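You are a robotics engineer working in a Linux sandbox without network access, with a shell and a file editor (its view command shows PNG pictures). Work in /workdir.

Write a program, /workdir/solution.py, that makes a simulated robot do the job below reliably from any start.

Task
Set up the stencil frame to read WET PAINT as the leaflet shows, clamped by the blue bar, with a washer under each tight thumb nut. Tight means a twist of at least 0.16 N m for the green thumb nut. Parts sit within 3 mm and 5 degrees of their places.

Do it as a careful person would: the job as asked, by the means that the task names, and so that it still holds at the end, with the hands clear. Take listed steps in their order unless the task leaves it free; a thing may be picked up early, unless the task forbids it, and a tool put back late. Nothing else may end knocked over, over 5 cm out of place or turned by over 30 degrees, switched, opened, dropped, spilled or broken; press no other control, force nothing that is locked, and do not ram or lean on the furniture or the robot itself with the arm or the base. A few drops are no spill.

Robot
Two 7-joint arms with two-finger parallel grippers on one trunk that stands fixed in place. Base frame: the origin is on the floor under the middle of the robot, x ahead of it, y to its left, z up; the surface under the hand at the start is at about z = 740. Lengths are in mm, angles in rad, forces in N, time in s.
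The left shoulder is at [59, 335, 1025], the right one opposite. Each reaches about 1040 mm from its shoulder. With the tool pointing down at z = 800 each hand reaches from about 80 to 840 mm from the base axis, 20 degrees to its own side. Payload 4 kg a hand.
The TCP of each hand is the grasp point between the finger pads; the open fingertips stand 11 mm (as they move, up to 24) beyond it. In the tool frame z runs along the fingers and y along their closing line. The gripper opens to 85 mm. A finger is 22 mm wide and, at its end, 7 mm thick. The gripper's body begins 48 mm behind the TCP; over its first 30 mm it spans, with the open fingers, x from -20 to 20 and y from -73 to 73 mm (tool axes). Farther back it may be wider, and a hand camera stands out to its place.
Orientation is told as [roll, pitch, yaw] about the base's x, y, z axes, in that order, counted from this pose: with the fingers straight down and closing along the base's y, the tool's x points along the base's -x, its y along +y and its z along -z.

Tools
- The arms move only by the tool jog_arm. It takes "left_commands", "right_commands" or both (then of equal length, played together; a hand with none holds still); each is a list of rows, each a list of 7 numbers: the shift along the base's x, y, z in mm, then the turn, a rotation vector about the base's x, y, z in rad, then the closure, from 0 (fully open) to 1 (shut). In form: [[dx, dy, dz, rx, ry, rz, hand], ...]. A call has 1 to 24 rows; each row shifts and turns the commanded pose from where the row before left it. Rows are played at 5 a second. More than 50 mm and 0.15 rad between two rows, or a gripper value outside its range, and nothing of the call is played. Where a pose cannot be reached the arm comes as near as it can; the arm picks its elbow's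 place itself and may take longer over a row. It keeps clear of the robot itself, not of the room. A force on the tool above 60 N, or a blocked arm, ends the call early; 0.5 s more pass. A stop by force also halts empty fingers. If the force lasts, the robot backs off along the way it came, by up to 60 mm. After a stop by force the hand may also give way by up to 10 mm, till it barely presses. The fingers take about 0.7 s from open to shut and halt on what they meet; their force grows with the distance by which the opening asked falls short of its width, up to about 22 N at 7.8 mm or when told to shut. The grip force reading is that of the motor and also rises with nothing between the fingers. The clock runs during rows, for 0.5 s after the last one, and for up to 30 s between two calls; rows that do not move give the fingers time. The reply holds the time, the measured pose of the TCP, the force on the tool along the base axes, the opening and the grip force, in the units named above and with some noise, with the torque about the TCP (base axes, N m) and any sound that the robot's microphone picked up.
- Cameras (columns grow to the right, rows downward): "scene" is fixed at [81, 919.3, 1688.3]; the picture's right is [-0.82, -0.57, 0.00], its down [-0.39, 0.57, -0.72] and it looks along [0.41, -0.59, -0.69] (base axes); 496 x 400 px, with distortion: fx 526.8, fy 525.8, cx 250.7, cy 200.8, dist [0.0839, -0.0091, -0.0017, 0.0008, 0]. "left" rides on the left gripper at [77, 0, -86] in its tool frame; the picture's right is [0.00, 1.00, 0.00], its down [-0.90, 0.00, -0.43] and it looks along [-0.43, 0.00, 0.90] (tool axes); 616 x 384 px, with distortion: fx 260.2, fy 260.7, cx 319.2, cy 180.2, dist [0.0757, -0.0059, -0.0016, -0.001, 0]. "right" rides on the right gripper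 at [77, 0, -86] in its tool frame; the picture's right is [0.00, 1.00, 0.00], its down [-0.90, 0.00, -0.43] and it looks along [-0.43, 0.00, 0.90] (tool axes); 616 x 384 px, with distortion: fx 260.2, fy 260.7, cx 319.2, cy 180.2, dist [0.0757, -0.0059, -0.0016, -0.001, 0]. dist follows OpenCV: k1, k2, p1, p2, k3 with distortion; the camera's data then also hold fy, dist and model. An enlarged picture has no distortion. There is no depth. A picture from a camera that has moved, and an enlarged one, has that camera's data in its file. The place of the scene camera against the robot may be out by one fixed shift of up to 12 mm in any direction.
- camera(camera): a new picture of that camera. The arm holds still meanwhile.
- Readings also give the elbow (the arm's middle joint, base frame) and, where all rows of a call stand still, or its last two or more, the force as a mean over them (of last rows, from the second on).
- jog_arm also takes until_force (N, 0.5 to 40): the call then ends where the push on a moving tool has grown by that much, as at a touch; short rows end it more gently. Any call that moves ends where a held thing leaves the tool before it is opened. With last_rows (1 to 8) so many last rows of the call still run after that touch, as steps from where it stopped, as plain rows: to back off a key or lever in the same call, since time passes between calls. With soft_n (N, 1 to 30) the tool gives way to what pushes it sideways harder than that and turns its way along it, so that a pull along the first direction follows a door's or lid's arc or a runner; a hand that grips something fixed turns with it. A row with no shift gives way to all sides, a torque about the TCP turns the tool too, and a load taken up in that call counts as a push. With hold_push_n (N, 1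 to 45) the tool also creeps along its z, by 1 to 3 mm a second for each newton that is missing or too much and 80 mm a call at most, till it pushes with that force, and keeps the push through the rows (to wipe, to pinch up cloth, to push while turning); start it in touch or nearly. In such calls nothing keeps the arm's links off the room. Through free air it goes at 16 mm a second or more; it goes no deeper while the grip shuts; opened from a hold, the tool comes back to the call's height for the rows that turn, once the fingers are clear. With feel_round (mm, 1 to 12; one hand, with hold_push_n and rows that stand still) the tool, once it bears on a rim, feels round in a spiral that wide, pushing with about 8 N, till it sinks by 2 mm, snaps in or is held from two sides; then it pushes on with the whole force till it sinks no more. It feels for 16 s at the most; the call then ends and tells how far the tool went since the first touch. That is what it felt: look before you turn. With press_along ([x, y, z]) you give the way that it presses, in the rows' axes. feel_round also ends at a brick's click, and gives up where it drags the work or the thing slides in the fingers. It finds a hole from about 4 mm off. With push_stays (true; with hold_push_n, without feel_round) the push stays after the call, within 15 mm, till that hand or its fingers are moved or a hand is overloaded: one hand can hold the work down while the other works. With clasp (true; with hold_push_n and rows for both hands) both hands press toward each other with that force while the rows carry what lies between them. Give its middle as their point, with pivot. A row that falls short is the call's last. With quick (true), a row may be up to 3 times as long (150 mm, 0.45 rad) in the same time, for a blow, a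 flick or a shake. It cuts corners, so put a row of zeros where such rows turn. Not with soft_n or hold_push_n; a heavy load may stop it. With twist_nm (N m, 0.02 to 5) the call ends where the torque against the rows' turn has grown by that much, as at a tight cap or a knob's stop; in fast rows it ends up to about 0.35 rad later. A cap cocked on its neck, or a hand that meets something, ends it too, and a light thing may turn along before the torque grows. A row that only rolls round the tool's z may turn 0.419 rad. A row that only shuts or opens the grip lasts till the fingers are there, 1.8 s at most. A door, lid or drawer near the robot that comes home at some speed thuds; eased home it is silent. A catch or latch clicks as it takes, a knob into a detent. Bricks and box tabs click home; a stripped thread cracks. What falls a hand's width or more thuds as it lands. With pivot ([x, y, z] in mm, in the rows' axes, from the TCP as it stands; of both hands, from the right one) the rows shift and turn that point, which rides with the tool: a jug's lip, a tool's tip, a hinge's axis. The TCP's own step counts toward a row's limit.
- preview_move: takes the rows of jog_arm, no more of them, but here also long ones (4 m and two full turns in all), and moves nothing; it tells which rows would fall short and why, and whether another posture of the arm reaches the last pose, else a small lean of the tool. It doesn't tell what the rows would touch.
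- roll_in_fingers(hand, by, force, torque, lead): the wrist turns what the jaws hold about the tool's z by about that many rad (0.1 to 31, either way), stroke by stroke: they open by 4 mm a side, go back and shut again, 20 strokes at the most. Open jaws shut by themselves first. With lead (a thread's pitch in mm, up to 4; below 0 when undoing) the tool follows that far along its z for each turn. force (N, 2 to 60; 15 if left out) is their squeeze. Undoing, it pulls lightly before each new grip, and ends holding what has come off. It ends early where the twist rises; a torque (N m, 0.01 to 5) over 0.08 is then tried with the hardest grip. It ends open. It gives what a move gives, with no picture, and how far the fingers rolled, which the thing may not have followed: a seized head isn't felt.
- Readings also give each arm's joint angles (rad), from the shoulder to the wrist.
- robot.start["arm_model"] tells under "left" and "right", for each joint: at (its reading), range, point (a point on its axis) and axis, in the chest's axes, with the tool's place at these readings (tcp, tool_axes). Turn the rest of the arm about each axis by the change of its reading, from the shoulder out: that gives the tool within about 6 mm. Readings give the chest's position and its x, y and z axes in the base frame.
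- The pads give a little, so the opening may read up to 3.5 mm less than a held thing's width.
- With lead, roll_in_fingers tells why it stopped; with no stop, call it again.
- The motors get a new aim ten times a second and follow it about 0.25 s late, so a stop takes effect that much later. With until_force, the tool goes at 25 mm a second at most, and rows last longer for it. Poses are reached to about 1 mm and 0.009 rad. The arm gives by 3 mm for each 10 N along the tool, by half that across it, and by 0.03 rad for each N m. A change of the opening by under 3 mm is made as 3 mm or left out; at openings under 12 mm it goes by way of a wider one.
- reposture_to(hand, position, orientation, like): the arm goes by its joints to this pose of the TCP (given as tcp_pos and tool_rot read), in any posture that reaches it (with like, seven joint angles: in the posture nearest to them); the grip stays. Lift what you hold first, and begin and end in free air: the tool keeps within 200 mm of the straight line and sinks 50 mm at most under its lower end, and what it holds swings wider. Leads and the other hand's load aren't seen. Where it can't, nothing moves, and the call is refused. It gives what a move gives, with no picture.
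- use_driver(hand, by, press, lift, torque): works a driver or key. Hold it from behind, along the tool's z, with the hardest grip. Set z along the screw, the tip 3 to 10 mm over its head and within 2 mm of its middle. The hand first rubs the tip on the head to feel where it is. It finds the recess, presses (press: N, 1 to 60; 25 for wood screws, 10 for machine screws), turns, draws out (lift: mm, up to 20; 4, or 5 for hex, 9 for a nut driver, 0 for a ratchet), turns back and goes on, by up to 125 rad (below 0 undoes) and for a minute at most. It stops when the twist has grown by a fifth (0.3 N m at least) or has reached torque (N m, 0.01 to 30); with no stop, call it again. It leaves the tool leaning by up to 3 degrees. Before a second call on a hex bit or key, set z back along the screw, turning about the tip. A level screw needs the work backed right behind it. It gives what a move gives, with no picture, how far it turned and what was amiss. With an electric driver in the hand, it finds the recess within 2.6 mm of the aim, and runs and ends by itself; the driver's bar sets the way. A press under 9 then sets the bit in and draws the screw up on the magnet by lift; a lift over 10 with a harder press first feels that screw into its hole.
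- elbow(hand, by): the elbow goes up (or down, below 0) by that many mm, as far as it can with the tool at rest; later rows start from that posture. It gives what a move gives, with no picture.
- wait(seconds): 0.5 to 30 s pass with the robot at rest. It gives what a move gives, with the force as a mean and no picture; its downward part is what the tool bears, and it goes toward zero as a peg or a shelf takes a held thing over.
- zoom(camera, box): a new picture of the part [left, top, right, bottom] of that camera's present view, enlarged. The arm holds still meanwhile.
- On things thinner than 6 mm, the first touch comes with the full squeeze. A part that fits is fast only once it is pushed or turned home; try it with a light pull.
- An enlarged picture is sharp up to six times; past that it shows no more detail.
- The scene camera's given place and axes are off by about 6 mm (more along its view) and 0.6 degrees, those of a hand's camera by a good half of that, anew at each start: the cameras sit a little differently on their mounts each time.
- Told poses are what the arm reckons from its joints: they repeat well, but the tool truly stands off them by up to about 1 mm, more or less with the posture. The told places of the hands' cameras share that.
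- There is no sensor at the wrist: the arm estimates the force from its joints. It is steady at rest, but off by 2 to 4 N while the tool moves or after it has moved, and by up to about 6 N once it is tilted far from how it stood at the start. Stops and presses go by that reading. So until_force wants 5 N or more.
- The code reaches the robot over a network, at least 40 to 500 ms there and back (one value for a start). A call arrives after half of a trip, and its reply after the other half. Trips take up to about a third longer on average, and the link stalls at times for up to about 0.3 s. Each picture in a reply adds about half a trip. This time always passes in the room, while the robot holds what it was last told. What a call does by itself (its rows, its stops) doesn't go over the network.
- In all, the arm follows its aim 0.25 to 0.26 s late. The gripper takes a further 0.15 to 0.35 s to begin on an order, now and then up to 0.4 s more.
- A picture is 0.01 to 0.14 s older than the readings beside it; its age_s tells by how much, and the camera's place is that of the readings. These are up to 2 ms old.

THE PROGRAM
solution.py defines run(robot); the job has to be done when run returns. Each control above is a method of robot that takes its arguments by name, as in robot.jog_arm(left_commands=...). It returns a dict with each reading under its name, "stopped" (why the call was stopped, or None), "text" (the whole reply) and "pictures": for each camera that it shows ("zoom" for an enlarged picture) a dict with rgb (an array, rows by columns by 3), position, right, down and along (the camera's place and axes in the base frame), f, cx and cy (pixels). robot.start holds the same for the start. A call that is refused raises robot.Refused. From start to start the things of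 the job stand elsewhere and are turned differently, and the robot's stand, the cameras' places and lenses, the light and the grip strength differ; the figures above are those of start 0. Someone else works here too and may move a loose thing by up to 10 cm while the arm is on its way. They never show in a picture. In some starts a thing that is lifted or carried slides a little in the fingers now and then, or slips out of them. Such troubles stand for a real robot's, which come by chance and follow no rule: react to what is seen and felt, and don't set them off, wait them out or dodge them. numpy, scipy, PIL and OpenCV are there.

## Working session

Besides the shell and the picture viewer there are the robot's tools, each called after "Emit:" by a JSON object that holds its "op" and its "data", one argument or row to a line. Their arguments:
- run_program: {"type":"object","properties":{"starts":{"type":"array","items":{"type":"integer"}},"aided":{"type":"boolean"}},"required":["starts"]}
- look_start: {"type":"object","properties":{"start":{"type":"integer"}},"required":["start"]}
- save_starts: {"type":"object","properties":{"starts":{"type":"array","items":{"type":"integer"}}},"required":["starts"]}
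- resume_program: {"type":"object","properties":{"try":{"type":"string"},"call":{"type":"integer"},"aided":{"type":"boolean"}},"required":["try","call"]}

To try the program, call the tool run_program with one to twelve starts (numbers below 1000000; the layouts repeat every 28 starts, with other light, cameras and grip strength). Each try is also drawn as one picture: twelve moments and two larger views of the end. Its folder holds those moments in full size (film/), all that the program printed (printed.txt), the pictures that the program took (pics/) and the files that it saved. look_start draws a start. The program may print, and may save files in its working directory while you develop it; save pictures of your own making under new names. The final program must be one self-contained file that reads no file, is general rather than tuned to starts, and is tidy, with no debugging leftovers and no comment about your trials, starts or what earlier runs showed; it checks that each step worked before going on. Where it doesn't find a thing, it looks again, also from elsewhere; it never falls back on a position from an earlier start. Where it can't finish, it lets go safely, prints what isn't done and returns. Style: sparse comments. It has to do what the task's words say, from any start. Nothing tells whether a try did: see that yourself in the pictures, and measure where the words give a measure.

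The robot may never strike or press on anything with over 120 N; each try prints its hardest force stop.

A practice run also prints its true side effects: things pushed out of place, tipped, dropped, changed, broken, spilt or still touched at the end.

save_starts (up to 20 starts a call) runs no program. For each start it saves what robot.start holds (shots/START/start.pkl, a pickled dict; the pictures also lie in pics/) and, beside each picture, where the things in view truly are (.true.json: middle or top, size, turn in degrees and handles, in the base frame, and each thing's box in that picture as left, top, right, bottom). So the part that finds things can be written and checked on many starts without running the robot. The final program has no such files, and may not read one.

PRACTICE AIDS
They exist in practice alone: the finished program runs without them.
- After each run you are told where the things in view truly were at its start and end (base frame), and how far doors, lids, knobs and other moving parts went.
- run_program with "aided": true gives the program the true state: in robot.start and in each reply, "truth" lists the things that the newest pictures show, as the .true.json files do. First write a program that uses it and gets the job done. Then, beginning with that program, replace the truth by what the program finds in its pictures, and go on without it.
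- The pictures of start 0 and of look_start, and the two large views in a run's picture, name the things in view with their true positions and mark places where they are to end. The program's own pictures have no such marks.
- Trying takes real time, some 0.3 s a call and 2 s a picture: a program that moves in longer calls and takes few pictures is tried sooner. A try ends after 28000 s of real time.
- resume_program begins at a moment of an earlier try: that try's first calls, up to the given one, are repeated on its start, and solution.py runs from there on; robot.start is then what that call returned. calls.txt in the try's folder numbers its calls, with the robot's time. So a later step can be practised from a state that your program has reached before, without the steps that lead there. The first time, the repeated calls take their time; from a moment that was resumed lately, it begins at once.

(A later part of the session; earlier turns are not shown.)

View /tmp/a.png

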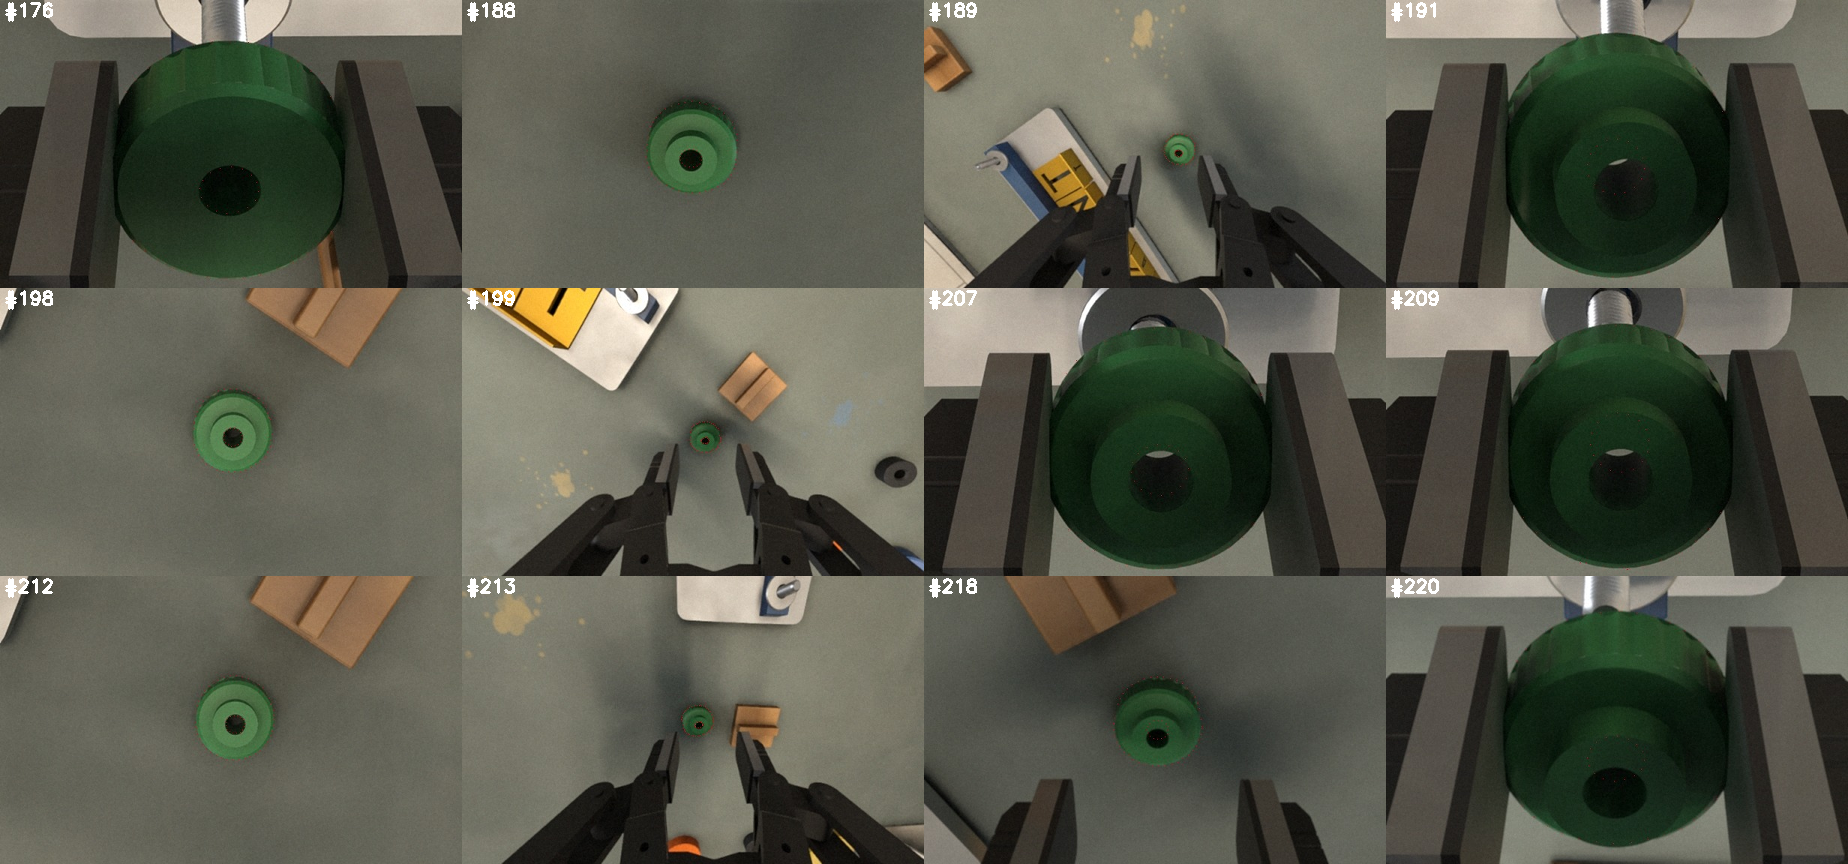

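```bash
cd /workdir && cat base.py && cp solution.py sol_034.py && rm -rf src_bak3 && cp -r src src_bak3 && ls runs | tr '\n' ' ' && for r in runs/03[012]*; do echo; echo $r; head -c 2500 $r/printed.txt; done
```

```text
import numpy as np, cv2, pickle
from scipy.spatial.transform import Rotation as Rot
from PIL import Image
R0=np.diag([-1.0,1.0,-1.0])
class Arm:
    def __init__(s,robot,hand):
        s.robot=robot;s.hand=hand;s.grip=0.0;s.take(robot.start)
    def take(s,r):
        s.r=r
        if s.hand+"_tcp_pos" in r:
            s.p=np.array(r[s.hand+"_tcp_pos"],float);s.R=Rot.from_euler("xyz",r[s.hand+"_tool_rot"])
        return r
    def go(s,p=None,rpy=None,grip=None,step=45,**kw):
        p=s.p if p is None else np.array(p,float)
        R=s.R if rpy is None else Rot.from_euler("xyz",rpy)
        if grip is not None: s.grip=grip
        d=p-s.p;w=(R*s.R.inv()).as_rotvec()
        n=max(1,int(np.ceil(max(np.linalg.norm(d)/step,np.linalg.norm(w)/0.14))))
        rows=[[*map(float,d/n),*map(float,w/n),s.grip]]*n
        for i in range(0,n,24):
            r=s.take(s.robot.jog_arm(**{s.hand+"_commands":rows[i:i+24]},**kw))
        return r
    def rows(s,rows,**kw):
        s.grip=rows[-1][6]
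        return s.take(s.robot.jog_arm(**{s.hand+"_commands":[[float(v) for v in r] for r in rows]},**kw))
    def pic(s):
        s.last=s.robot.camera(camera=s.hand)["pictures"][s.hand];return s.last
    def zoom_at(s,P,half):
        c=s.last;u=project(c,np.array([P],float))[0]
        u=[np.clip(u[0],half,616-half),np.clip(u[1],half*384/616,384-half*384/616)]
        b=[u[0]-half,u[1]-half*384/616,u[0]+half,u[1]+half*384/616]
        return s.robot.zoom(camera=s.hand,box=[int(round(v)) for v in b])["pictures"]["zoom"]
def project(c,P):
    d=np.asarray(P,float)-c["position"];z=d@c["along"];x=d@c["right"]/z;y=d@c["down"]/z
    if "dist" in c:
        k1,k2,p1,p2,k3=c["dist"];r2=x*x+y*y;g=1+k1*r2+k2*r2*r2+k3*r2**3
        x,y=x*g+2*p1*x*y+p2*(r2+2*x*x),y*g+p1*(r2+2*y*y)+2*p2*x*y
    return np.stack([c["cx"]+c["f"]*x,c["cy"]+c.get("fy",c["f"])*y],-1)
def save(c,name):
    Image.fromarray(np.ascontiguousarray(c["rgb"])).save(name+".png");pickle.dump(c,open(name+".pkl","wb"))
def settle(L,P,yaw,n=6,tol=0.4):
    P=np.array(P,float);R=Rot.from_euler("z",yaw)
    for k in range(n):
        e=P-L.p;w=(R*L.R.inv()).as_rotvec()
        if np.linalg.norm(e[:2])<tol and abs(w[2])<0.004 and abs(e[2])<0.8: break
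        L.rows([[*(0.6*e),*(0.6*w),L.grip]])
def W(o,a,u,v): return np.array([o[0]+u*np.cos(a)-v*np.sin(a),o[1]+u*np.sin(a)+v*np.cos(a)])
def show(L,tag):
    r=L.r;print(tag,L.p,r["left_tool_rot"],"F",r["left_contact_force"],"T",r["left_ft_torque"],"w",r["left_gripper_width"],r["left_finger_force"],str(r["stopped"])[:60],[l for l in r["text"].split("\n") if "sound" in l or "hear" in l])
def snap(L,name,P=None,h=110):
    c=L.pic();c["tcp"]=L.p.copy();save(c,name)
    if P is not None: save(L.zoom_at(P,h),name+"_z")
002_start1 003_start0 004_start0 005_start0 006_start0 007_start0 008_start0 009_start0 010_start0 011_start0 012_start0 013_start0 014_start0 015_start0 016_start0 017_start1 017_start10 017_start11 017_start12 017_start13 017_start2 017_start3 017_start4 017_start5 017_start6 017_start8 017_start9 018_start6 019_start0 020_start6 020_start8 021_start1 022_start1 023_start1 024_start3 025_start3 026_start28 026_start29 026_start30 026_start31 026_start32 026_start33 026_start35 026_start37 026_start38 026_start40 027_start1 028_start1 029_start0 029_start2 029_start3 029_start4 029_start5 029_start6 030_start6 031_start6 032_start0 033_start0 033_start2 033_start4 033_start7 034_start0 034_start10 034_start8 034_start9 
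runs/030_start6
clock: 1018.0
left_tcp_pos: [570.6, 266.7, 793.8]
left_tool_rot: [0.007, -0.002, 1.208]
left_contact_force: [0.5, 0.2, 0.9]
left_mean force: [0.35, 0.18, 1.15]
left_ft_torque: [-0.13, 0.04, -0.05]
left_gripper_width: 38.1
left_finger_force: 0.2
left_joint angles: [-0.159, 0.838, -0.482, 1.571, 0.476, 0.857, 1.429]
left_elbow: [365.9, 385.3, 1308.2]
right_tcp_pos: [329.2, -429.1, 1040.6]
right_tool_rot: [-0.003, -0.002, -1.909]
right_contact_force: [0.1, -1.4, -1.3]
right_mean force: [0.1, -1.37, -1.21]
right_ft_torque: [0.18, -0.02, 0.01]
right_gripper_width: 38.4
right_finger_force: 0.2
right_joint angles: [-0.41, -0.026, -0.054, 1.904, 0.0, 1.267, 1.588]
right_elbow: [47.0, -330.1, 1444.9]
chest position: [0.1, 0.1, 1024.7]
chest axes: [[1.0, 0.0, 0.0], [0.0, 1.0, 0.0], [0.0, 0.0, 1.0]]
fingers rolled: 0.297
strokes: 2
stopped: the twist at the wrist rose to the torque asked for
open None Tz [-0.13, 0.03, -0.05] yaw 1.208 w 38.1 F 0.0 [([572.0, -114.0, 775.0], -168.0)] None
shut None Tz [-0.14, -0.01, -0.06] yaw 1.208 w 25.3 F 36.5 [([572.0, -114.0, 775.0], -168.0)] None
twist 0 None Tz [-0.2, 0.04, 0.12] yaw 1.194 w 25.3 F 35.4 [([572.0, -114.0, 775.0], -168.0)] None
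twist 1 None Tz [-0.2, 0.0, 0.19] yaw 1.175 w 25.3 F 35.6 [([572.0, -114.0, 775.0], -168.0)] None
twist 2 None Tz [-0.22, 0.18, 0.19] yaw 1.157 w 25.3 F 35.8 [([572.0, -114.0, 775.0], -168.0)] None
twist 3 None Tz [0.01, 0.06, -0.02] yaw 1.133 w 25.3 F 36.0 [([572.0, -114.0, 775.0], -168.0)] None
twist 4 None Tz [-0.29, 0.02, 0.04] yaw 1.119 w 25.3 F 35.5 [([572.0, -114.0, 775.0], -168.0)] None
twist 5 None Tz [-0.01, 0.01, 0.01] yaw 1.096 w 25.3 F 36.1 [([572.0, -114.0, 775.0], -168.0)] None
twist 6 None Tz [-0.3, -0.19, 0.07] yaw 1.073 w 25.3 F 35.5 [([572.0, -114.0, 775.0], -168.0)] None
twist 7 None Tz [-0.25, -0.05, 0.19] yaw 1.056 w 25.3 F 35.4 [([572.0, -114.0, 775.0], -168.0)] None
twist 8 None Tz [-0.11, 0.0, -0.05] yaw 1.033 w 25.3 F 35.9 [([572.0, -114.0, 775.0], -168.0)] None
twist 9 None Tz [-0.36, -0.01, 0.09] yaw 1.016 w 25.3 F 35.5 [([572.0, -114.0, 775.0], -168.0)] None
twist 10 None Tz [-0.55, -0.26, 0.07] yaw 0.997 w 25.3 F 35.7 [([572.0, -114.0, 775.0], -168.0)] None
twist 11 None Tz [-0.46, -0.27, 0.06] yaw 0.974 w 25.3 F 36.1 [([572.0, -114.0, 775.0], -168.0)] None
twist 12 None Tz [-0.4, -0.31, 0.07] yaw 0.956 w 25.3 F 36.0 [([572.0, -114.0, 775.0], -168.0)] None
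twist 13 None Tz [-0.41, -0.39, 0.1] yaw 0.934 w 25.3 F 36.3 [([572.0, -114.0, 775.0], -168.0)] None
twist
runs/031_start6
open  Tz 0.047 sd 0.005 yaw 90.2 w 38.7 [(776.0, -29.0)] 
roll .05 4.276 t the wrist rose to the torque asked for Tz -0.114 sd 0.005 yaw 60.9 w 38.7 [(775.0, 61.0)] 
shut  Tz -0.121 sd 0.007 yaw 60.9 w 25.9 [(775.0, 61.0)] 
twist 0  Tz -0.077 sd 0.005 yaw 55.7 w 25.9 [(775.0, 56.0)] 
twist 1  Tz -0.099 sd 0.013 yaw 50.6 w 25.9 [(775.0, 51.0)] 
twist 2  Tz -0.012 sd 0.010 yaw 45.5 w 25.9 [(775.0, 46.0)] 
twist 3  Tz -0.047 sd 0.008 yaw 40.3 w 25.9 [(775.0, 40.0)] 
twist 4  Tz -0.028 sd 0.006 yaw 35.2 w 25.9 [(775.0, 35.0)] 
twist 5  Tz -0.116 sd 0.022 yaw 30.0 w 25.9 [(775.0, 30.0)] 
twist 6  Tz -0.179 sd 0.004 yaw 24.9 w 25.9 [(775.0, 25.0)] 
twist 7  Tz -0.127 sd 0.010 yaw 19.7 w 25.9 [(775.0, 20.0)] 
twist 8  Tz -0.121 sd 0.017 yaw 14.4 w 25.9 [(775.0, 15.0)] 
twist 9  Tz -0.090 sd 0.018 yaw 9.4 w 25.9 [(775.0, 10.0)] 
twist 10  Tz -0.033 sd 0.027 yaw 4.2 w 25.9 [(775.0, 5.0)] 
twist 11  Tz -0.180 sd 0.028 yaw -1.0 w 25.9 [(775.0, 0.0)] 
open  Tz -0.131 sd 0.004 yaw -1.0 w 37.8 [(775.0, 0.0)] 
roll 0.16 0.559 t the wrist rose to the torque asked for Tz -0.030 sd 0.000 yaw 13.9 w 38.7 [(775.0, -46.0)] 
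roll 0.20 0.332 t the wrist rose to the torque asked for Tz -0.090 sd 0.000 yaw -14.4 w 38.7 [(775.0, -75.0)] 
roll 0.26 0.035 t the wrist rose to the torque asked for Tz -0.020 sd 0.000 yaw 31.3 w 39.0 [(775.0, -74.0)] 
roll 0.26 0.017 t the wrist rose to the torque asked for Tz -0.170 sd 0.000 yaw 18.1 w 38.4 [(775.0, -87.0)] 
roll 0.30 0.279 t the wrist rose to the torque asked for Tz -0.130 sd 0.000 yaw -3.1 w 38.4 [(775.0, -108.0)] 
roll 0.35 0.017 t the wrist rose to the torque asked for Tz -0.100 sd 0.000 yaw -7.6 w 38.4 [(775.0, -112.0)] 
roll 0.35 0.017 t the wrist rose to the torque asked for Tz -0.150 sd 0.000 yaw 48.4 w 38.4 [(775.0, -116.0)] 
roll 0.40 0.017 t the wrist rose to the torque asked for Tz -0.010 sd 0.000 yaw 43.2 w 38.4 [(775.0, -121.0)] 
roll 0.50 0.017 t the wrist rose to the torque asked for Tz -0.110 sd 0.000 yaw 32.9 w 38.4 [(775.0, -127.0)] 
roll 0.50 2.007  Tz -0.020 sd 0.000 yaw -20.3 w 38.4 [(775.0, -127.0)] 
roll60 0.40 0.017 t the wrist rose to the torque asked for Tz -0.180 sd 0.000 yaw 34.9 w 38.4 [(775.0, -127.0)] 
roll60 0.50 2.007  Tz -0.100 sd 0.000 yaw -18.5 w 38.4 [(775.0, -127.0)] 
roll60 0.80 2.007  Tz -0.210 sd 0.000 yaw -12.7 w 38.7 [(775.0, -127.0)] 
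open  Tz -0.206 sd 0.007 yaw -12.7 w 38.7 [(775.0, -127.0)] 
shut  Tz -0.280 sd 0.063 yaw -12.8 w 25.6 [(775.0, -126.0)] 
undo 0  Tz -0.157 sd 0.108 yaw -9.2 w 
runs/032_start0
grip [610.6 422.9 776.7] [0.003, 0.002, 2.999] F [0.4, 0.9, -0.2] T [-0.11, -0.17, 0.26] w 20.0 21.6 None []
plain touch z 764.0 F -1.0 shut w 0.0 F 2.3 lift w 0.0 0.0 washer [501. 401. 741.] [501. 400. 741.]
hard touch z 763.7 F 12.6 shut w 1.6 F 15.7 lift w 0.4 0.0 washer [501. 400. 741.] [500. 400. 741.]
backoff touch z 763.6 F 0.1 shut w 0.0 F 1.9 lift w 0.0 0.0 washer [500. 400. 741.] [500. 399. 741.]
push touch z 763.8 F 0.1 shut w 0.0 F -1.3 lift w 0.0 0.0 washer [500. 399. 741.] [500. 399. 741.]
slow touch z 763.9 F -0.9 shut w 15.9 F 3.1 lift w 0.0 0.0 washer [500. 399. 741.] [500. 398. 741.]
swing touch z 766.0 F -0.7 shut w 0.0 F 1.2 lift w 0.0 0.0 washer [500. 398. 741.] [501. 397. 741.]
cant touch z 764.8 F -0.7 shut w 0.0 F 2.3 lift w 0.0 0.0 washer [501. 397. 741.] [500. 389. 741.]
cant2 touch z 766.2 F 0.6 shut w 0.0 F -1.3 lift w 0.0 0.0 washer [500. 389. 741.] [499. 385. 741.]
```

View /workdir/runs/034_start8/film.png

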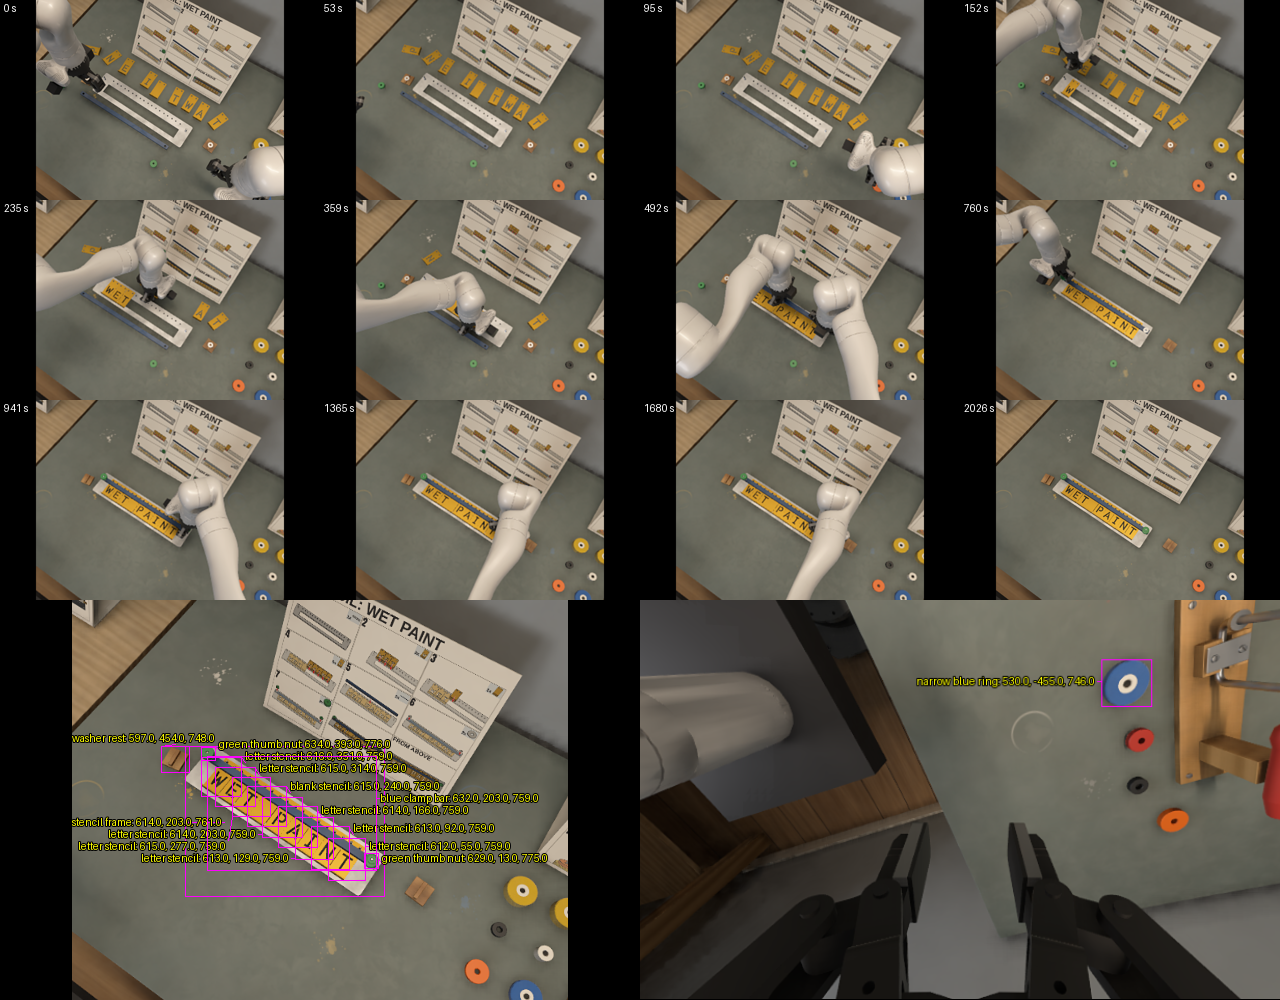

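```bash
cd /workdir && ls && wc -l src/*.py && cat src/a_core.py src/b_shapes.py
```

```text
__pycache__
base.py
cal.pkl
cal0.npy
dat.py
ed.py
lay.py
mk.sh
mo.py
montage.py
off.py
pics
runs
shots
sol_029.py
sol_034.py
solution.py
src
src_bak1
src_bak2
src_bak3
start0
t1.py
t2.py
t3.py
t4.py
t5.py
t6.py
t7.py
tb.py
   99 src/a_core.py
  143 src/b_shapes.py
  277 src/c_view.py
  137 src/d_hand.py
  294 src/e_bench.py
  544 src/f_job.py
   42 src/y_debug.py
 1536 total
"""Set up the stencil frame to read WET PAINT, clamp it, and tighten both thumb nuts."""
from collections import namedtuple
from contextlib import suppress
from functools import lru_cache
from itertools import product

import cv2
import numpy as np
from scipy.ndimage import grey_opening, maximum_filter
from scipy.spatial.transform import Rotation

PI = np.pi
UP = np.array([0.0, 0.0, 1.0])
inv = np.linalg.inv
norm = np.linalg.norm


class Trouble(Exception):
    """A step did not work; the caller looks again and retries."""


class FrameLost(Trouble):
    """The frame doesn't show where it is expected."""


# ---------------------------------------------------------------- poses

def pose(place=(0, 0, 0), yaw=0.0, lean=(0, 0, 0)):
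    T = np.eye(4)
    T[:3, :3] = (Rotation.from_rotvec(np.array(lean, float)) * Rotation.from_euler("z", yaw)).as_matrix()
    T[:3, 3] = place
    return T


DOWN = np.diag([-1.0, 1.0, -1.0, 1.0])
CAMERA = pose((77, 0, -86), PI / 2, (0, -np.radians(25.5), 0))


def tool(place, yaw=0.0, lean=(0, 0, 0)):
    return pose(place, yaw, lean) @ DOWN


def apply(T, points):
    return np.asarray(points, float) @ T[:3, :3].T + T[:3, 3]


def shifted(T, by):
    return pose(by) @ T


def raised(T, by):
    return shifted(T, (0, 0, by))


def twist(x):
    return pose(x[:3], 0.0, x[3:6])


def untwist(T):
    return np.r_[T[:3, 3], Rotation.from_matrix(T[:3, :3]).as_rotvec()]


def tilt_of(T):
    return np.arccos(np.clip(T[2, 2], -1, 1))


def yaw_and_lean(T):
    axis = np.cross(UP, T[:3, 2])
    lean = axis / max(norm(axis), 1e-9) * tilt_of(T)
    level = Rotation.from_rotvec(-lean).as_matrix() @ T[:3, :3]
    return np.arctan2(level[1, 0], level[0, 0]), lean


def yaw_of(T):
    return yaw_and_lean(T)[0]


def bearing(vector):
    return np.arctan2(vector[1], vector[0])


def apart(A, B):
    return norm(A[:2, 3] - B[:2, 3])


def grid(*axes):
    return np.stack(np.meshgrid(*axes, indexing="ij"), -1).reshape(-1, len(axes)).astype(float)


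def unit(vectors):
    return vectors / np.maximum(norm(vectors, axis=-1, keepdims=True), 1e-9)


def box_gap(points, T, box):
    """How far each point lies outside the box; below zero inside it."""
    local = apply(inv(T), points)
    out = np.maximum(np.array(box[0]) - local, local - np.array(box[1]))
    return norm(np.maximum(out, 0), axis=-1) + np.minimum(out.max(-1), 0)


# ---------------------------------------------------------------- shapes of the parts

BENCH = 740.0
FRAME_TOP, PIN_TOP, STUD_TOP = 11.0, 19.0, 43.0
PITCH, PIN_V, STUD_U, STUD_V, LIP_V = 37.0, 31.0, 190.0, 18.0, -37.0
TEXT = "WET PAINT"
STROKES = {
    "W": [[(-10.3, 4), (-5.2, -22), (0, -1.5), (5.2, -22), (10.3, 4)]],
    "E": [[(-7.4, 4), (-7.4, -22)], [(-1.5, 4), (7.6, 4)], [(-1.5, -9), (4.6, -9)], [(-1.5, -22), (7.6, -22)]],
    "T": [[(-9, 4), (9, 4)], [(0, 4), (0, -22)]],
    "P": [[(-6.5, 4), (-6.5, -22)], [(0, 4.2), (5, 3.2), (8.5, -1), (8.5, -5), (5, -9.5), (0, -10.6)]],
    "A": [[(-9.5, -22), (0, 4)], [(4, -4), (9.8, -22)], [(0, -14.2), (7, -14.2)]],
    "I": [[(-4.6, 4), (4.6, 4)], [(0, 4), (0, -22)], [(-4.6, -22), (4.6, -22)]],
    "N": [[(-7.7, -22), (-7.7, 4), (7.9, -22), (7.9, 4)]],
    " ": [],
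}

# An edge row holds a point and the normals of the two faces that meet there.
Edges = namedtuple("Edges", "rows colour sign behind", defaults=(1, ()))
Shape = namedtuple("Shape", "name edges boxes level")


def line(corners, pitch, gap=1.5):
    """Points and outward normals along a line that has the material on its left."""
    rows = []
    for a, b in zip(np.array(corners[:-1], float), np.array(corners[1:], float)):
        length, way = norm(b - a), unit(b - a)
        steps = np.linspace(gap, length - gap, max(2, round(length / pitch)))
        rows += [[*(a + s * way), way[1], -way[0]] for s in steps]
    return np.array(rows)


def oblong(u0, v0, u1, v1, pitch, gap=1.5):
    return line([(u0, v0), (u1, v0), (u1, v1), (u0, v1), (u0, v0)], pitch, gap)


def circle(u, v, radius, count):
    """A negative radius makes a hole."""
    angles = (np.arange(count) + 0.5) * 2 * PI / count
    normals = np.c_[np.cos(angles), np.sin(angles)]
    return np.c_[(u, v) + radius * normals, normals]


def brim(rim, z, facing=1):
    one = np.ones((len(rim), 1))
    return np.hstack([rim[:, :2], z * one, facing * one * UP, rim[:, 2:], 0 * one])


def walls(rim, low, high):
    return np.vstack([brim(rim, low, -1), brim(rim, high)])


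def face(rim, z):
    """The outline of a top face, which counts from every side."""
    rows = brim(rim, z)
    rows[:, 6:] = 0.01 * rows[:, 6:] - UP
    return rows


def post(u, v, radius, heights):
    rim = circle(u, v, radius, 16)
    before, after = (np.c_[unit(rim[:, 2:] + np.roll(rim[:, 2:], k, 0)), np.zeros(16)] for k in (1, -1))
    return np.vstack([np.c_[rim[:, :2], np.full(16, z), before, after] for z in heights])


def frame_shape(free_slots=range(9), with_pins=True):
    window = oblong(-166, -28, 166, 10, 6, 3) * (1, 1, -1, -1)
    window = window[np.isin(np.round(window[:, 0] / PITCH) + 4, free_slots)]
    ends = np.vstack([line([(206, -46), (206, 46)], 3, 9), line([(-206, 46), (-206, -46)], 3, 9)])
    edges = [Edges(face(np.vstack([oblong(-206, -46, 206, 46, 6, 9), ends, window]), FRAME_TOP), "light")]
    pins = [(PITCH * (slot - 4) + side, PIN_V, 2.5) for slot in free_slots for side in (-10, 10)]
    if pins and with_pins:
        rows = [np.vstack([brim(circle(*pin, 16), FRAME_TOP, -1), post(*pin, FRAME_TOP + np.r_[1:4])]) for pin in pins]
        edges.append(Edges(np.vstack(rows), "light", -1))
    studs = [((u - 3, STUD_V - 3, 0), (u + 3, STUD_V + 3, STUD_TOP)) for u in (-STUD_U, STUD_U)]
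    row_of_pins = ((-161, PIN_V - 2.5, 0), (161, PIN_V + 2.5, PIN_TOP))
    return Shape("frame", edges, [((-206, -46, 0), (206, 46, FRAME_TOP)), row_of_pins, *studs], FRAME_TOP)


FRAME = frame_shape()
PLATE, LIP = ((-18, -36, 0), (18, 38, 2)), ((-18, -38, 0), (18, -36, 16))
STENCIL = Shape("stencil", [
    Edges(face(np.vstack([line([(18, -36), (18, 38), (-18, 38), (-18, -36)], 2.5),
                          circle(-10, PIN_V, -3, 10), circle(10, PIN_V, -3, 10)]), 1.9), "lit yellow", 1, [LIP]),
    Edges(np.vstack([walls(line([(-18, -38), (18, -38)], 2.5), 0, 16), brim(line([(18, -36), (-18, -36)], 2.5), 16),
                     [[18 * u, LIP_V + v, z, u, 0, 0, 0, v, 0] for u, v, z in product((-1, 1), (-1, 1), (5, 9, 13))]]),
          "yellow", 1, [PLATE]),
], [PLATE, LIP], 2.0)

BAR = Shape("bar", [
    Edges(walls(np.vstack([line([(-202, -7.5), (202, -7.5)], 4), line([(202, -7.5), (202, 7.5)], 1.2),
                           line([(202, 7.5), (-202, 7.5)], 4), line([(-202, 7.5), (-202, -7.5)], 1.2)]), 0, 12),
          "blue"),
    Edges(face(np.vstack([circle(u, 0, -4.2, 16) for u in (-STUD_U, STUD_U)]), 12), "light"),
], [((-202, -7.5, 0), (202, 7.5, 12))], 6.0)

WASHER = Shape("washer", [
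    Edges(walls(np.vstack([circle(0, 0, 10, 48), circle(0, 0, -3.4, 20)]), 0.3, 1.8), "any"),
], [((-10, -10, 0), (10, 10, 2))], 2.0)

RIDGE, UNDER_WASHER = ((-4, -17, 0), (4, 17, 16)), ((-10, -10, 16), (10, 10, 18))
REST = Shape("rest", [
    Edges(walls(oblong(-20, -20, 20, 20, 2.5, 2), 0, 6), "wood", 1, [RIDGE, UNDER_WASHER]),
    Edges(face(oblong(-4, -17, 4, 17, 1.5), 16), "any", 1, [UNDER_WASHER]),
], [((-20, -20, 0), (20, 20, 6)), RIDGE], 6.0)

NUT = Shape("nut", [
    Edges(np.vstack([walls(circle(0, 0, 12.8, 40), 6.4, 15.4), post(0, 0, 13, (9, 13))]), "green"),
    Edges(face(circle(0, 0, -3.1, 16), 16), "light"),
], [((-13, -13, 0), (13, 13, 16))], 16.0)

PALM = ((-20, -73, -80), (20, 73, -48))


def tip_reach(opening):
    return np.interp(opening, [0, 12, 26, 42, 85], [24.0, 24.4, 23.8, 22.2, 10.7])


def finger_boxes(opening):
    """Pad, finger and links of both sides, in the tool frame."""
    inner, tip = opening / 2, tip_reach(opening)
    sizes = [(11.2, 7.5, 38, 0), (8, 15.5, 60, 10), (13, 34, 80, 40), (15, 46, 100, 56), (20, 64, 125, 72)]
    return [((-x, min(side * inner, side * (inner + y)), tip - back), (x, max(side * inner, side * (inner + y)), tip - front))
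            for side in (-1, 1) for x, y, back, front in sizes]


def box_points(box, pitch=25.0):
    return grid(*[np.linspace(a, b, int((b - a) / pitch) + 2) for a, b in zip(*box)])


def finger_points(opening):
    pad, finger, _, _, _, other_pad, other_finger, _, _, _ = finger_boxes(opening)
    return np.vstack([box_points(box, 7.0) for box in (pad, finger, other_pad, other_finger)])


def hand_points(opening):
    """The outside of fingers, links, camera and wrist, in the tool frame."""
    links = [(x, side * (y + opening / 4), z) for x, side, (y, z) in
             product((-14, 14), (-1, 1), ((12, 24), (20, 10), (32, -18), (46, -42), (62, -62), (62, -100)))]
    wrist = [np.c_[circle(0, 0, 46, 12)[:, :2], np.full(12, z)] for z in range(-100, -360, -35)]
    return np.vstack([links, box_points(((50, -24, -120), (100, 24, -82))), *wrist])
```

```bash
cd /workdir && cat src/c_view.py
```

```text
# ---------------------------------------------------------------- seeing

Fit = namedtuple("Fit", "T quality seen mount")


def blocked(eye, points, solids, margin):
    """Whether the line of sight through each point meets one of the boxes."""
    hit = np.zeros(len(points), bool)
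    for T, (low, high) in solids:
        back = inv(T)
        start = apply(back, eye)
        way = apply(back, points) - start + 1e-9
        a, b = (np.array(low) - margin - start) / way, (np.array(high) + margin - start) / way
        hit |= np.maximum(np.minimum(a, b).max(1), 0) < np.maximum(a, b).min(1)
    return hit


class View:
    def __init__(self, picture, hand):
        self.picture, self.tint, self.f = picture, hand.tint, picture["f"]
        self.size = np.array(picture["rgb"].shape[1::-1])
        told = np.eye(4)
        left, _, right = np.linalg.svd(np.array([picture["right"], picture["down"], picture["along"]], float).T)
        told[:3, :3], told[:3, 3] = left @ right, picture["position"]
        self.tool, self.T = told @ inv(CAMERA), told @ hand.mount
        self.fingers = [(self.tool, box) for box in (PALM, *finger_boxes(hand.width))]
        self.margin = 0.9 if hand.calibrated else 6.0
        self.layers = {}

    def project(self, points, T=None):
        local = apply(inv(self.T if T is None else T), points)
        depth = np.maximum(local[..., 2], 1.0)
        x, y = np.clip(local[..., 0] / depth, -2.5, 2.5), np.clip(local[..., 1] / depth, -2.5, 2.5)
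        if "dist" in self.picture:
            k1, k2, p1, p2, k3 = self.picture["dist"]
            r2 = np.minimum(x * x + y * y, 4.0)
            grow = 1 + r2 * (k1 + r2 * (k2 + r2 * k3))
            x, y = (x * grow + 2 * p1 * x * y + p2 * (r2 + 2 * x * x),
                    y * grow + 2 * p2 * x * y + p1 * (r2 + 2 * y * y))
        return np.stack([self.picture["cx"] - 0.5 + self.f * x,
                         self.picture["cy"] - 0.5 + self.picture.get("fy", self.f) * y], -1)

    def shows(self, points, solids=(), border=4):
        pixels = self.project(points)
        shown = ((pixels > border) & (pixels < self.size - 1 - border)).all(1)
        shown &= apply(inv(self.T), points)[:, 2] > 20
        shown[shown] = ~(blocked(self.T[:3, 3], points[shown], self.fingers, self.margin)
                         | blocked(self.T[:3, 3], points[shown], solids, 1.2))
        return shown

    def layer(self, colour):
        """A picture in which the colour stands about one above the bench."""
        if colour not in self.layers:
            rgb = cv2.GaussianBlur((self.picture["rgb"] / self.tint).astype(np.float32), (0, 0), 0.7)
            total = rgb.sum(2) + 20
            r, g, b = np.moveaxis(rgb / total[..., None], 2, 0)
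            around = cv2.GaussianBlur(total, (0, 0), 12)
            light = 2 * total / around
            if colour == "any":
                layer = np.dstack([1.5 * light, 14 * (r - g), 14 * (g - b)])
            elif colour in ("light", "total"):
                layer = light if colour == "light" else total
            elif colour == "dark blue":  # unlike a hue, this and the next don't shift an edge
                layer = (2.5 * (b - r) - 0.35) * light
            elif colour == "lit yellow":
                paint = np.maximum(r + g - 2 * b, 0) * total
                layer = paint / np.maximum(cv2.blur(maximum_filter(paint, 13), (7, 7)), 0.35 * around)
            else:
                layer = np.clip({"yellow": (r + g - 2 * b) / 0.7, "wood": (r - 1.5 * g + 0.5 * b) / 0.08, "blue": (b - r) / 0.22,
                                 "green": (g - np.maximum(r, b)) / 0.13}[colour], 0, 1)
            self.layers[colour] = layer.astype(np.float32)
        return self.layers[colour]

    def sample(self, colour, pixels):
        pixels = pixels.astype(np.float32)
        values = cv2.remap(self.layer(colour), pixels[..., 0], pixels[..., 1], cv2.INTER_LINEAR,
                           borderMode=cv2.BORDER_REPLICATE)
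        return np.atleast_3d(values)

    def plan(self, colour, centre, half, step, solids=()):
        """The layer redrawn from above on the level of centre, and where it is valid."""
        marks = step * np.arange(-half, half + 1)
        points = centre + grid(marks, marks, [0])
        size = (len(marks), len(marks))
        return self.sample(colour, self.project(points).reshape(*size, 2)), self.shows(points, solids).reshape(size)

    def outline(self, edges, T):
        """The edge points that bound the part from this side: places, tangents and outward directions."""
        points, first, second = np.split(edges.rows, 3, axis=1)
        eye = apply(inv(T), self.T[:3, 3])
        keep = (((eye - points) * first).sum(1) > 0) != (((eye - points) * second).sum(1) > 0)
        keep &= ~blocked(eye, points, [(np.eye(4), box) for box in edges.behind], 0.4)
        turned = unit(np.stack([np.cross(first, second), first + second])[:, keep]) @ T[:3, :3].T
        return apply(T, points[keep]), turned[0], turned[1]

    def trace(self, edges, T, reach, solids):
        """Look across each expected edge for the real one."""
        points, along, outward = self.outline(edges, T)
        shown = self.shows(points, solids)
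        if not shown.any():
            return np.zeros((0, 9)), len(points)
        points, along, outward = points[shown], along[shown], outward[shown]
        pixels = self.project(points)
        normals = unit(self.project(points + 0.2 * along) - pixels)[:, ::-1] * (1, -1)
        normals *= np.sign(((self.project(points + 0.2 * outward) - pixels) * normals).sum(1))[:, None]
        scale = self.f / apply(inv(self.T), points)[:, 2]
        step = np.maximum(reach * scale / 8, 0.5)
        marks = np.arange(-11, 12)
        colour = "dark blue" if edges.colour == "blue" and reach < 3 else edges.colour
        across = self.sample(colour, pixels[:, None] + (step[:, None] * marks)[..., None] * normals[:, None])
        drop = (across[:, :-4] + across[:, 1:-3] - across[:, 3:-1] - across[:, 4:]) / 2
        drop = norm(drop, axis=2) if edges.colour == "any" else edges.sign * drop[..., 0]
        before, peak, after = drop[:, :-2], drop[:, 1:-1], drop[:, 2:]
        appeal = np.where((peak >= before) & (peak >= after), np.tanh(2 * peak), 0) * np.exp(-(marks[3:-3] / 9) ** 2)
        best = np.arange(len(points)), appeal.argmax(1)
        bend = np.minimum(before[best] - 2 * peak[best] + after[best], -1e-6)
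        offset = (best[1] - 8 + np.clip((before[best] - after[best]) / (2 * bend), -0.5, 0.5)) * step
        found = (appeal[best] > 0) & (peak[best] > 0.13)
        return np.c_[apply(inv(T), points), pixels + offset[:, None] * normals, normals, scale, found], len(shown)


def fit(shape, views, T, spread, reaches=(4, 2.5, 1.5, 1.0), solids=(), about=np.eye(4)):
    """Move the shape onto the edges seen. The spread allows for three shifts and three turns in the axes of
    about, which are told in the shape's own; six more are for the camera's mount."""
    spread = np.r_[spread, 0.25]
    x, homes = np.zeros(len(spread)), [view.T for view in views]

    def placed(x):
        return T @ about @ twist(x) @ inv(about), twist(x[6:]) if len(x) > 7 else np.eye(4)

    def misses(x):
        at, mount = placed(x)
        gaps = [(view.project(apply(at, rows[:, :3]), home @ mount) - rows[:, 3:5]) * rows[:, 5:7]
                for view, home, rows in zip(views, homes, traced)]
        return np.vstack(gaps).sum(1) + x[-1]  # blur makes a part look a little fatter or thinner

    for reach in reaches:
        at, mount = placed(x)
        traced, expected = [], 0
        for view, home in zip(views, homes):
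            view.T = home @ mount
            traces = [view.trace(edges, at, reach, solids) for edges in shape.edges]
            view.T = home
            traced.append(np.vstack([rows for rows, _ in traces]))
            expected += sum(count for _, count in traces)
        scale, found = np.vstack(traced)[:, 7:].T
        if found.sum() < 8:
            return Fit(T, 0.0, 0.0, np.eye(4))
        noise = np.maximum(0.4, 0.12 * scale)
        slope = np.array([misses(x + 1e-3 * way) for way in np.diag(spread)]).T
        miss = misses(x)
        slope, change = (slope - miss[:, None]) / 1e-3, np.zeros(len(x))
        for width in (1.0, 0.5, 0.3, 0.2, 0.2):
            left = (miss + slope @ change) / np.maximum(2 * noise, width * reach * scale)
            weight = found / noise ** 2 / (1 + left ** 2) ** 2 * min(1.0, 100 * len(views) / found.sum())
            change = -np.linalg.solve(slope.T @ (weight[:, None] * slope) + np.eye(len(x)),
                                      slope.T @ (weight * miss) + x / spread)
        x += change * spread
    close = (found > 0) & (abs(misses(x)) < np.maximum(1.0, 0.5 * scale))
    at, mount = placed(x)
    return Fit(at, close.mean(), len(close) / expected, mount)


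def search(shape, view, centre, radius, step, yaws, solids=()):
    """Try the shape lying flat at each place and yaw near centre; returns the best poses with their scores."""
    level = np.array(centre, float) + shape.level * UP
    eye, outlines = view.T[:3, 3], []

    def flat(points):
        return (eye + (points - eye) * (level[2] - eye[2]) / (points[:, 2:] - eye[2]) - level)[:, :2]

    for yaw, edges in product(yaws, shape.edges):
        points, along, outward = view.outline(edges, pose(centre, yaw))
        normals = unit(flat(points + 0.2 * along) - flat(points))[:, ::-1] * (1, -1)
        normals *= edges.sign * np.sign(((flat(points + 0.2 * outward) - flat(points)) * normals).sum(1))[:, None]
        ways = np.round(bearing(normals.T) * 8 / PI).astype(int) % 16
        outlines.append((edges.colour, np.round(flat(points) / step).astype(int), ways))
    span = int(radius / step)
    rim = min(max(abs(cells).max(initial=0) for _, cells, _ in outlines), 150)
    strength = {}
    for colour in {edges.colour for edges in shape.edges}:
        plan, valid = view.plan(colour, level, span + rim, step, solids)
        dx, dy = np.gradient(np.atleast_3d(cv2.GaussianBlur(plan, (0, 0), 0.8)), axis=(0, 1))
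        for way in range(16):
            drop = -4 * (dx * np.cos(way * PI / 8) + dy * np.sin(way * PI / 8))
            drop *= (drop ** 2 / (16 * (dx ** 2 + dy ** 2) + 1e-6)) ** 2
            drop = norm(drop, axis=2) if colour == "any" else drop[..., 0]
            strength[colour, way] = (np.tanh(1.5 * drop) * valid).astype(np.float32)
    scores = np.zeros((len(yaws), 2 * span + 1, 2 * span + 1), np.float32)
    for k, score in enumerate(scores):
        groups = outlines[k * len(shape.edges):(k + 1) * len(shape.edges)]
        for colour, cells, ways in groups:
            for (i, j), way in zip(np.clip(cells, -rim, rim) + rim, ways):
                score += strength[colour, way][i:i + 2 * span + 1, j:j + 2 * span + 1]
        score /= max(1, sum(len(ways) for _, _, ways in groups))
    best, top = scores.argmax(0), scores.max(0)
    peaks = sorted(zip(*np.nonzero((top == maximum_filter(top, int(30 / step))) & (top > 0.15))), key=lambda c: -top[c])
    return [(top[i, j], pose(centre + step * np.array([i - span, j - span, 0]), yaws[best[i, j]])) for i, j in peaks[:6]]


class Chart:
    """One wide view redrawn as a map of the bench."""
    XS, YS = np.arange(160, 940, 4.0), np.arange(-640, 720, 4.0)

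    def __init__(self, view, frame):
        points = grid(self.XS, self.YS, [BENCH])
        self.view, self.pixels = view, view.project(points).reshape(len(self.XS), -1, 2)
        self.shown = view.shows(points).reshape(len(self.XS), -1)
        on_frame = blocked(view.T[:3, 3], points, [(frame, ((-206, -46, 0), (206, 46, FRAME_TOP)))], 5)
        total, yellow = self.colour("total"), self.colour("yellow")
        level = np.median(total[self.shown & (self.XS < 720)[:, None] & (abs(self.YS) < 500)])
        pale = (total > 1.35 * level) | ((total > 0.9 * level) & (self.colour("wood") > 0.25))
        white = self.shown & ~on_frame.reshape(self.shown.shape) & pale & (yellow < 0.25) & (self.XS > 650)[:, None]
        white = cv2.morphologyEx(white.astype(np.uint8), cv2.MORPH_OPEN, np.ones((2, 2), np.uint8))
        count, labels, stats, _ = cv2.connectedComponentsWithStats(white, connectivity=4)
        self.paper, self.front = np.zeros(white.shape, bool), np.full(len(self.YS), np.inf)
        for k in range(1, count):
            if stats[k, cv2.CC_STAT_AREA] > 200 and stats[k, [cv2.CC_STAT_TOP, cv2.CC_STAT_HEIGHT]].sum() > len(self.XS) - 30:
                hull = cv2.convexHull(cv2.findNonZero((labels == k).astype(np.uint8)))
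                sheet = cv2.fillConvexPoly(np.zeros_like(white), hull, 1) > 0
                first = np.where(sheet.any(0), sheet.argmax(0), len(self.XS) - 1)
                foot = (first < first.min() + 6) & sheet.any(0) & self.shown[first - 2, np.arange(len(first))]
                self.front = np.minimum(self.front, np.where(foot, self.XS[first], np.inf))
                self.paper |= sheet

    def colour(self, name):
        return self.view.sample(name, self.pixels)[..., 0]

    def patches(self, colour, size, solids):
        """The middles of patches of the colour that don't belong to the solids."""
        mask = (self.colour(colour) > 0.6) & self.shown & ~self.paper
        i, j = np.nonzero(mask)
        mask[i, j] = ~blocked(self.view.T[:3, 3], np.c_[self.XS[i], self.YS[j], np.full(len(i), BENCH)], solids, 4)
        heat = cv2.GaussianBlur(mask.astype(np.float32), (0, 0), size / 12)
        peaks = np.argwhere((heat == maximum_filter(heat, size // 4)) & (heat > 0.4))
        return [np.array([self.XS[i], self.YS[j], BENCH]) for i, j in peaks]


class Leaflets:
    """The leaflets as slopes that rise from the near edge of the paper."""
    HEIGHT, RUN = 268.0, 0.5

    def __init__(self, charts):
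        fronts = np.sort([chart.front for chart in charts] + [np.full(len(Chart.YS), np.inf)], axis=0)
        self.front = grey_opening(np.where(fronts[1] < fronts[0] + 20, fronts[1], fronts[0]), 25)
        solid = (Chart.XS[:, None] >= self.front).astype(np.uint8)
        outside, inside = (cv2.distanceTransform(mask, cv2.DIST_L2, 5) for mask in (1 - solid, solid))
        self.gaps = np.minimum(4 * (outside - inside) - 2, 500)

    def gap(self, points):
        height = points[:, 2] - BENCH
        i = np.clip((points[:, 0] - self.RUN * height - Chart.XS[0]) / 4 + 0.5, 0, len(Chart.XS) - 1).astype(int)
        j = np.clip((points[:, 1] - Chart.YS[0]) / 4 + 0.5, 0, len(Chart.YS) - 1).astype(int)
        return np.maximum(0.9 * self.gaps[i, j], height - self.HEIGHT).min()


def read_letter(view, T, solids=()):
    """The letter cut out of a stencil, or None where it can't be told."""
    us, vs = np.arange(-15, 15, 0.5), np.arange(-27, 9, 0.5)
    points = apply(T, grid(us, vs, [1]))
    shown = view.shows(points, [(T, LIP), *solids]).reshape(len(us), -1)
    if shown.mean() < 0.55:
        return None
    yellow = view.sample("yellow", view.project(points).reshape(len(us), -1, 2))[..., 0][shown]
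    cut = 1 - yellow / max(np.percentile(yellow, 75), 0.3)
    if (cut > 0.35).mean() < 0.02:
        return " "
    likeness = {}
    for letter in set(TEXT) - {" "}:
        drawn = np.zeros(shown.shape, np.uint8)
        for stroke in STROKES[letter]:
            cv2.polylines(drawn, [np.round((np.array(stroke) + (15, 27)) * 2).astype(np.int32)[:, ::-1].copy()], False, 255, 7)
        likeness[letter] = np.corrcoef(cv2.GaussianBlur(drawn, (0, 0), 1.5)[shown], cut)[0, 1]
    second, first = sorted(likeness, key=likeness.get)[-2:]
    return first if likeness[first] > 0.6 and likeness[first] > likeness[second] + 0.05 else None
```

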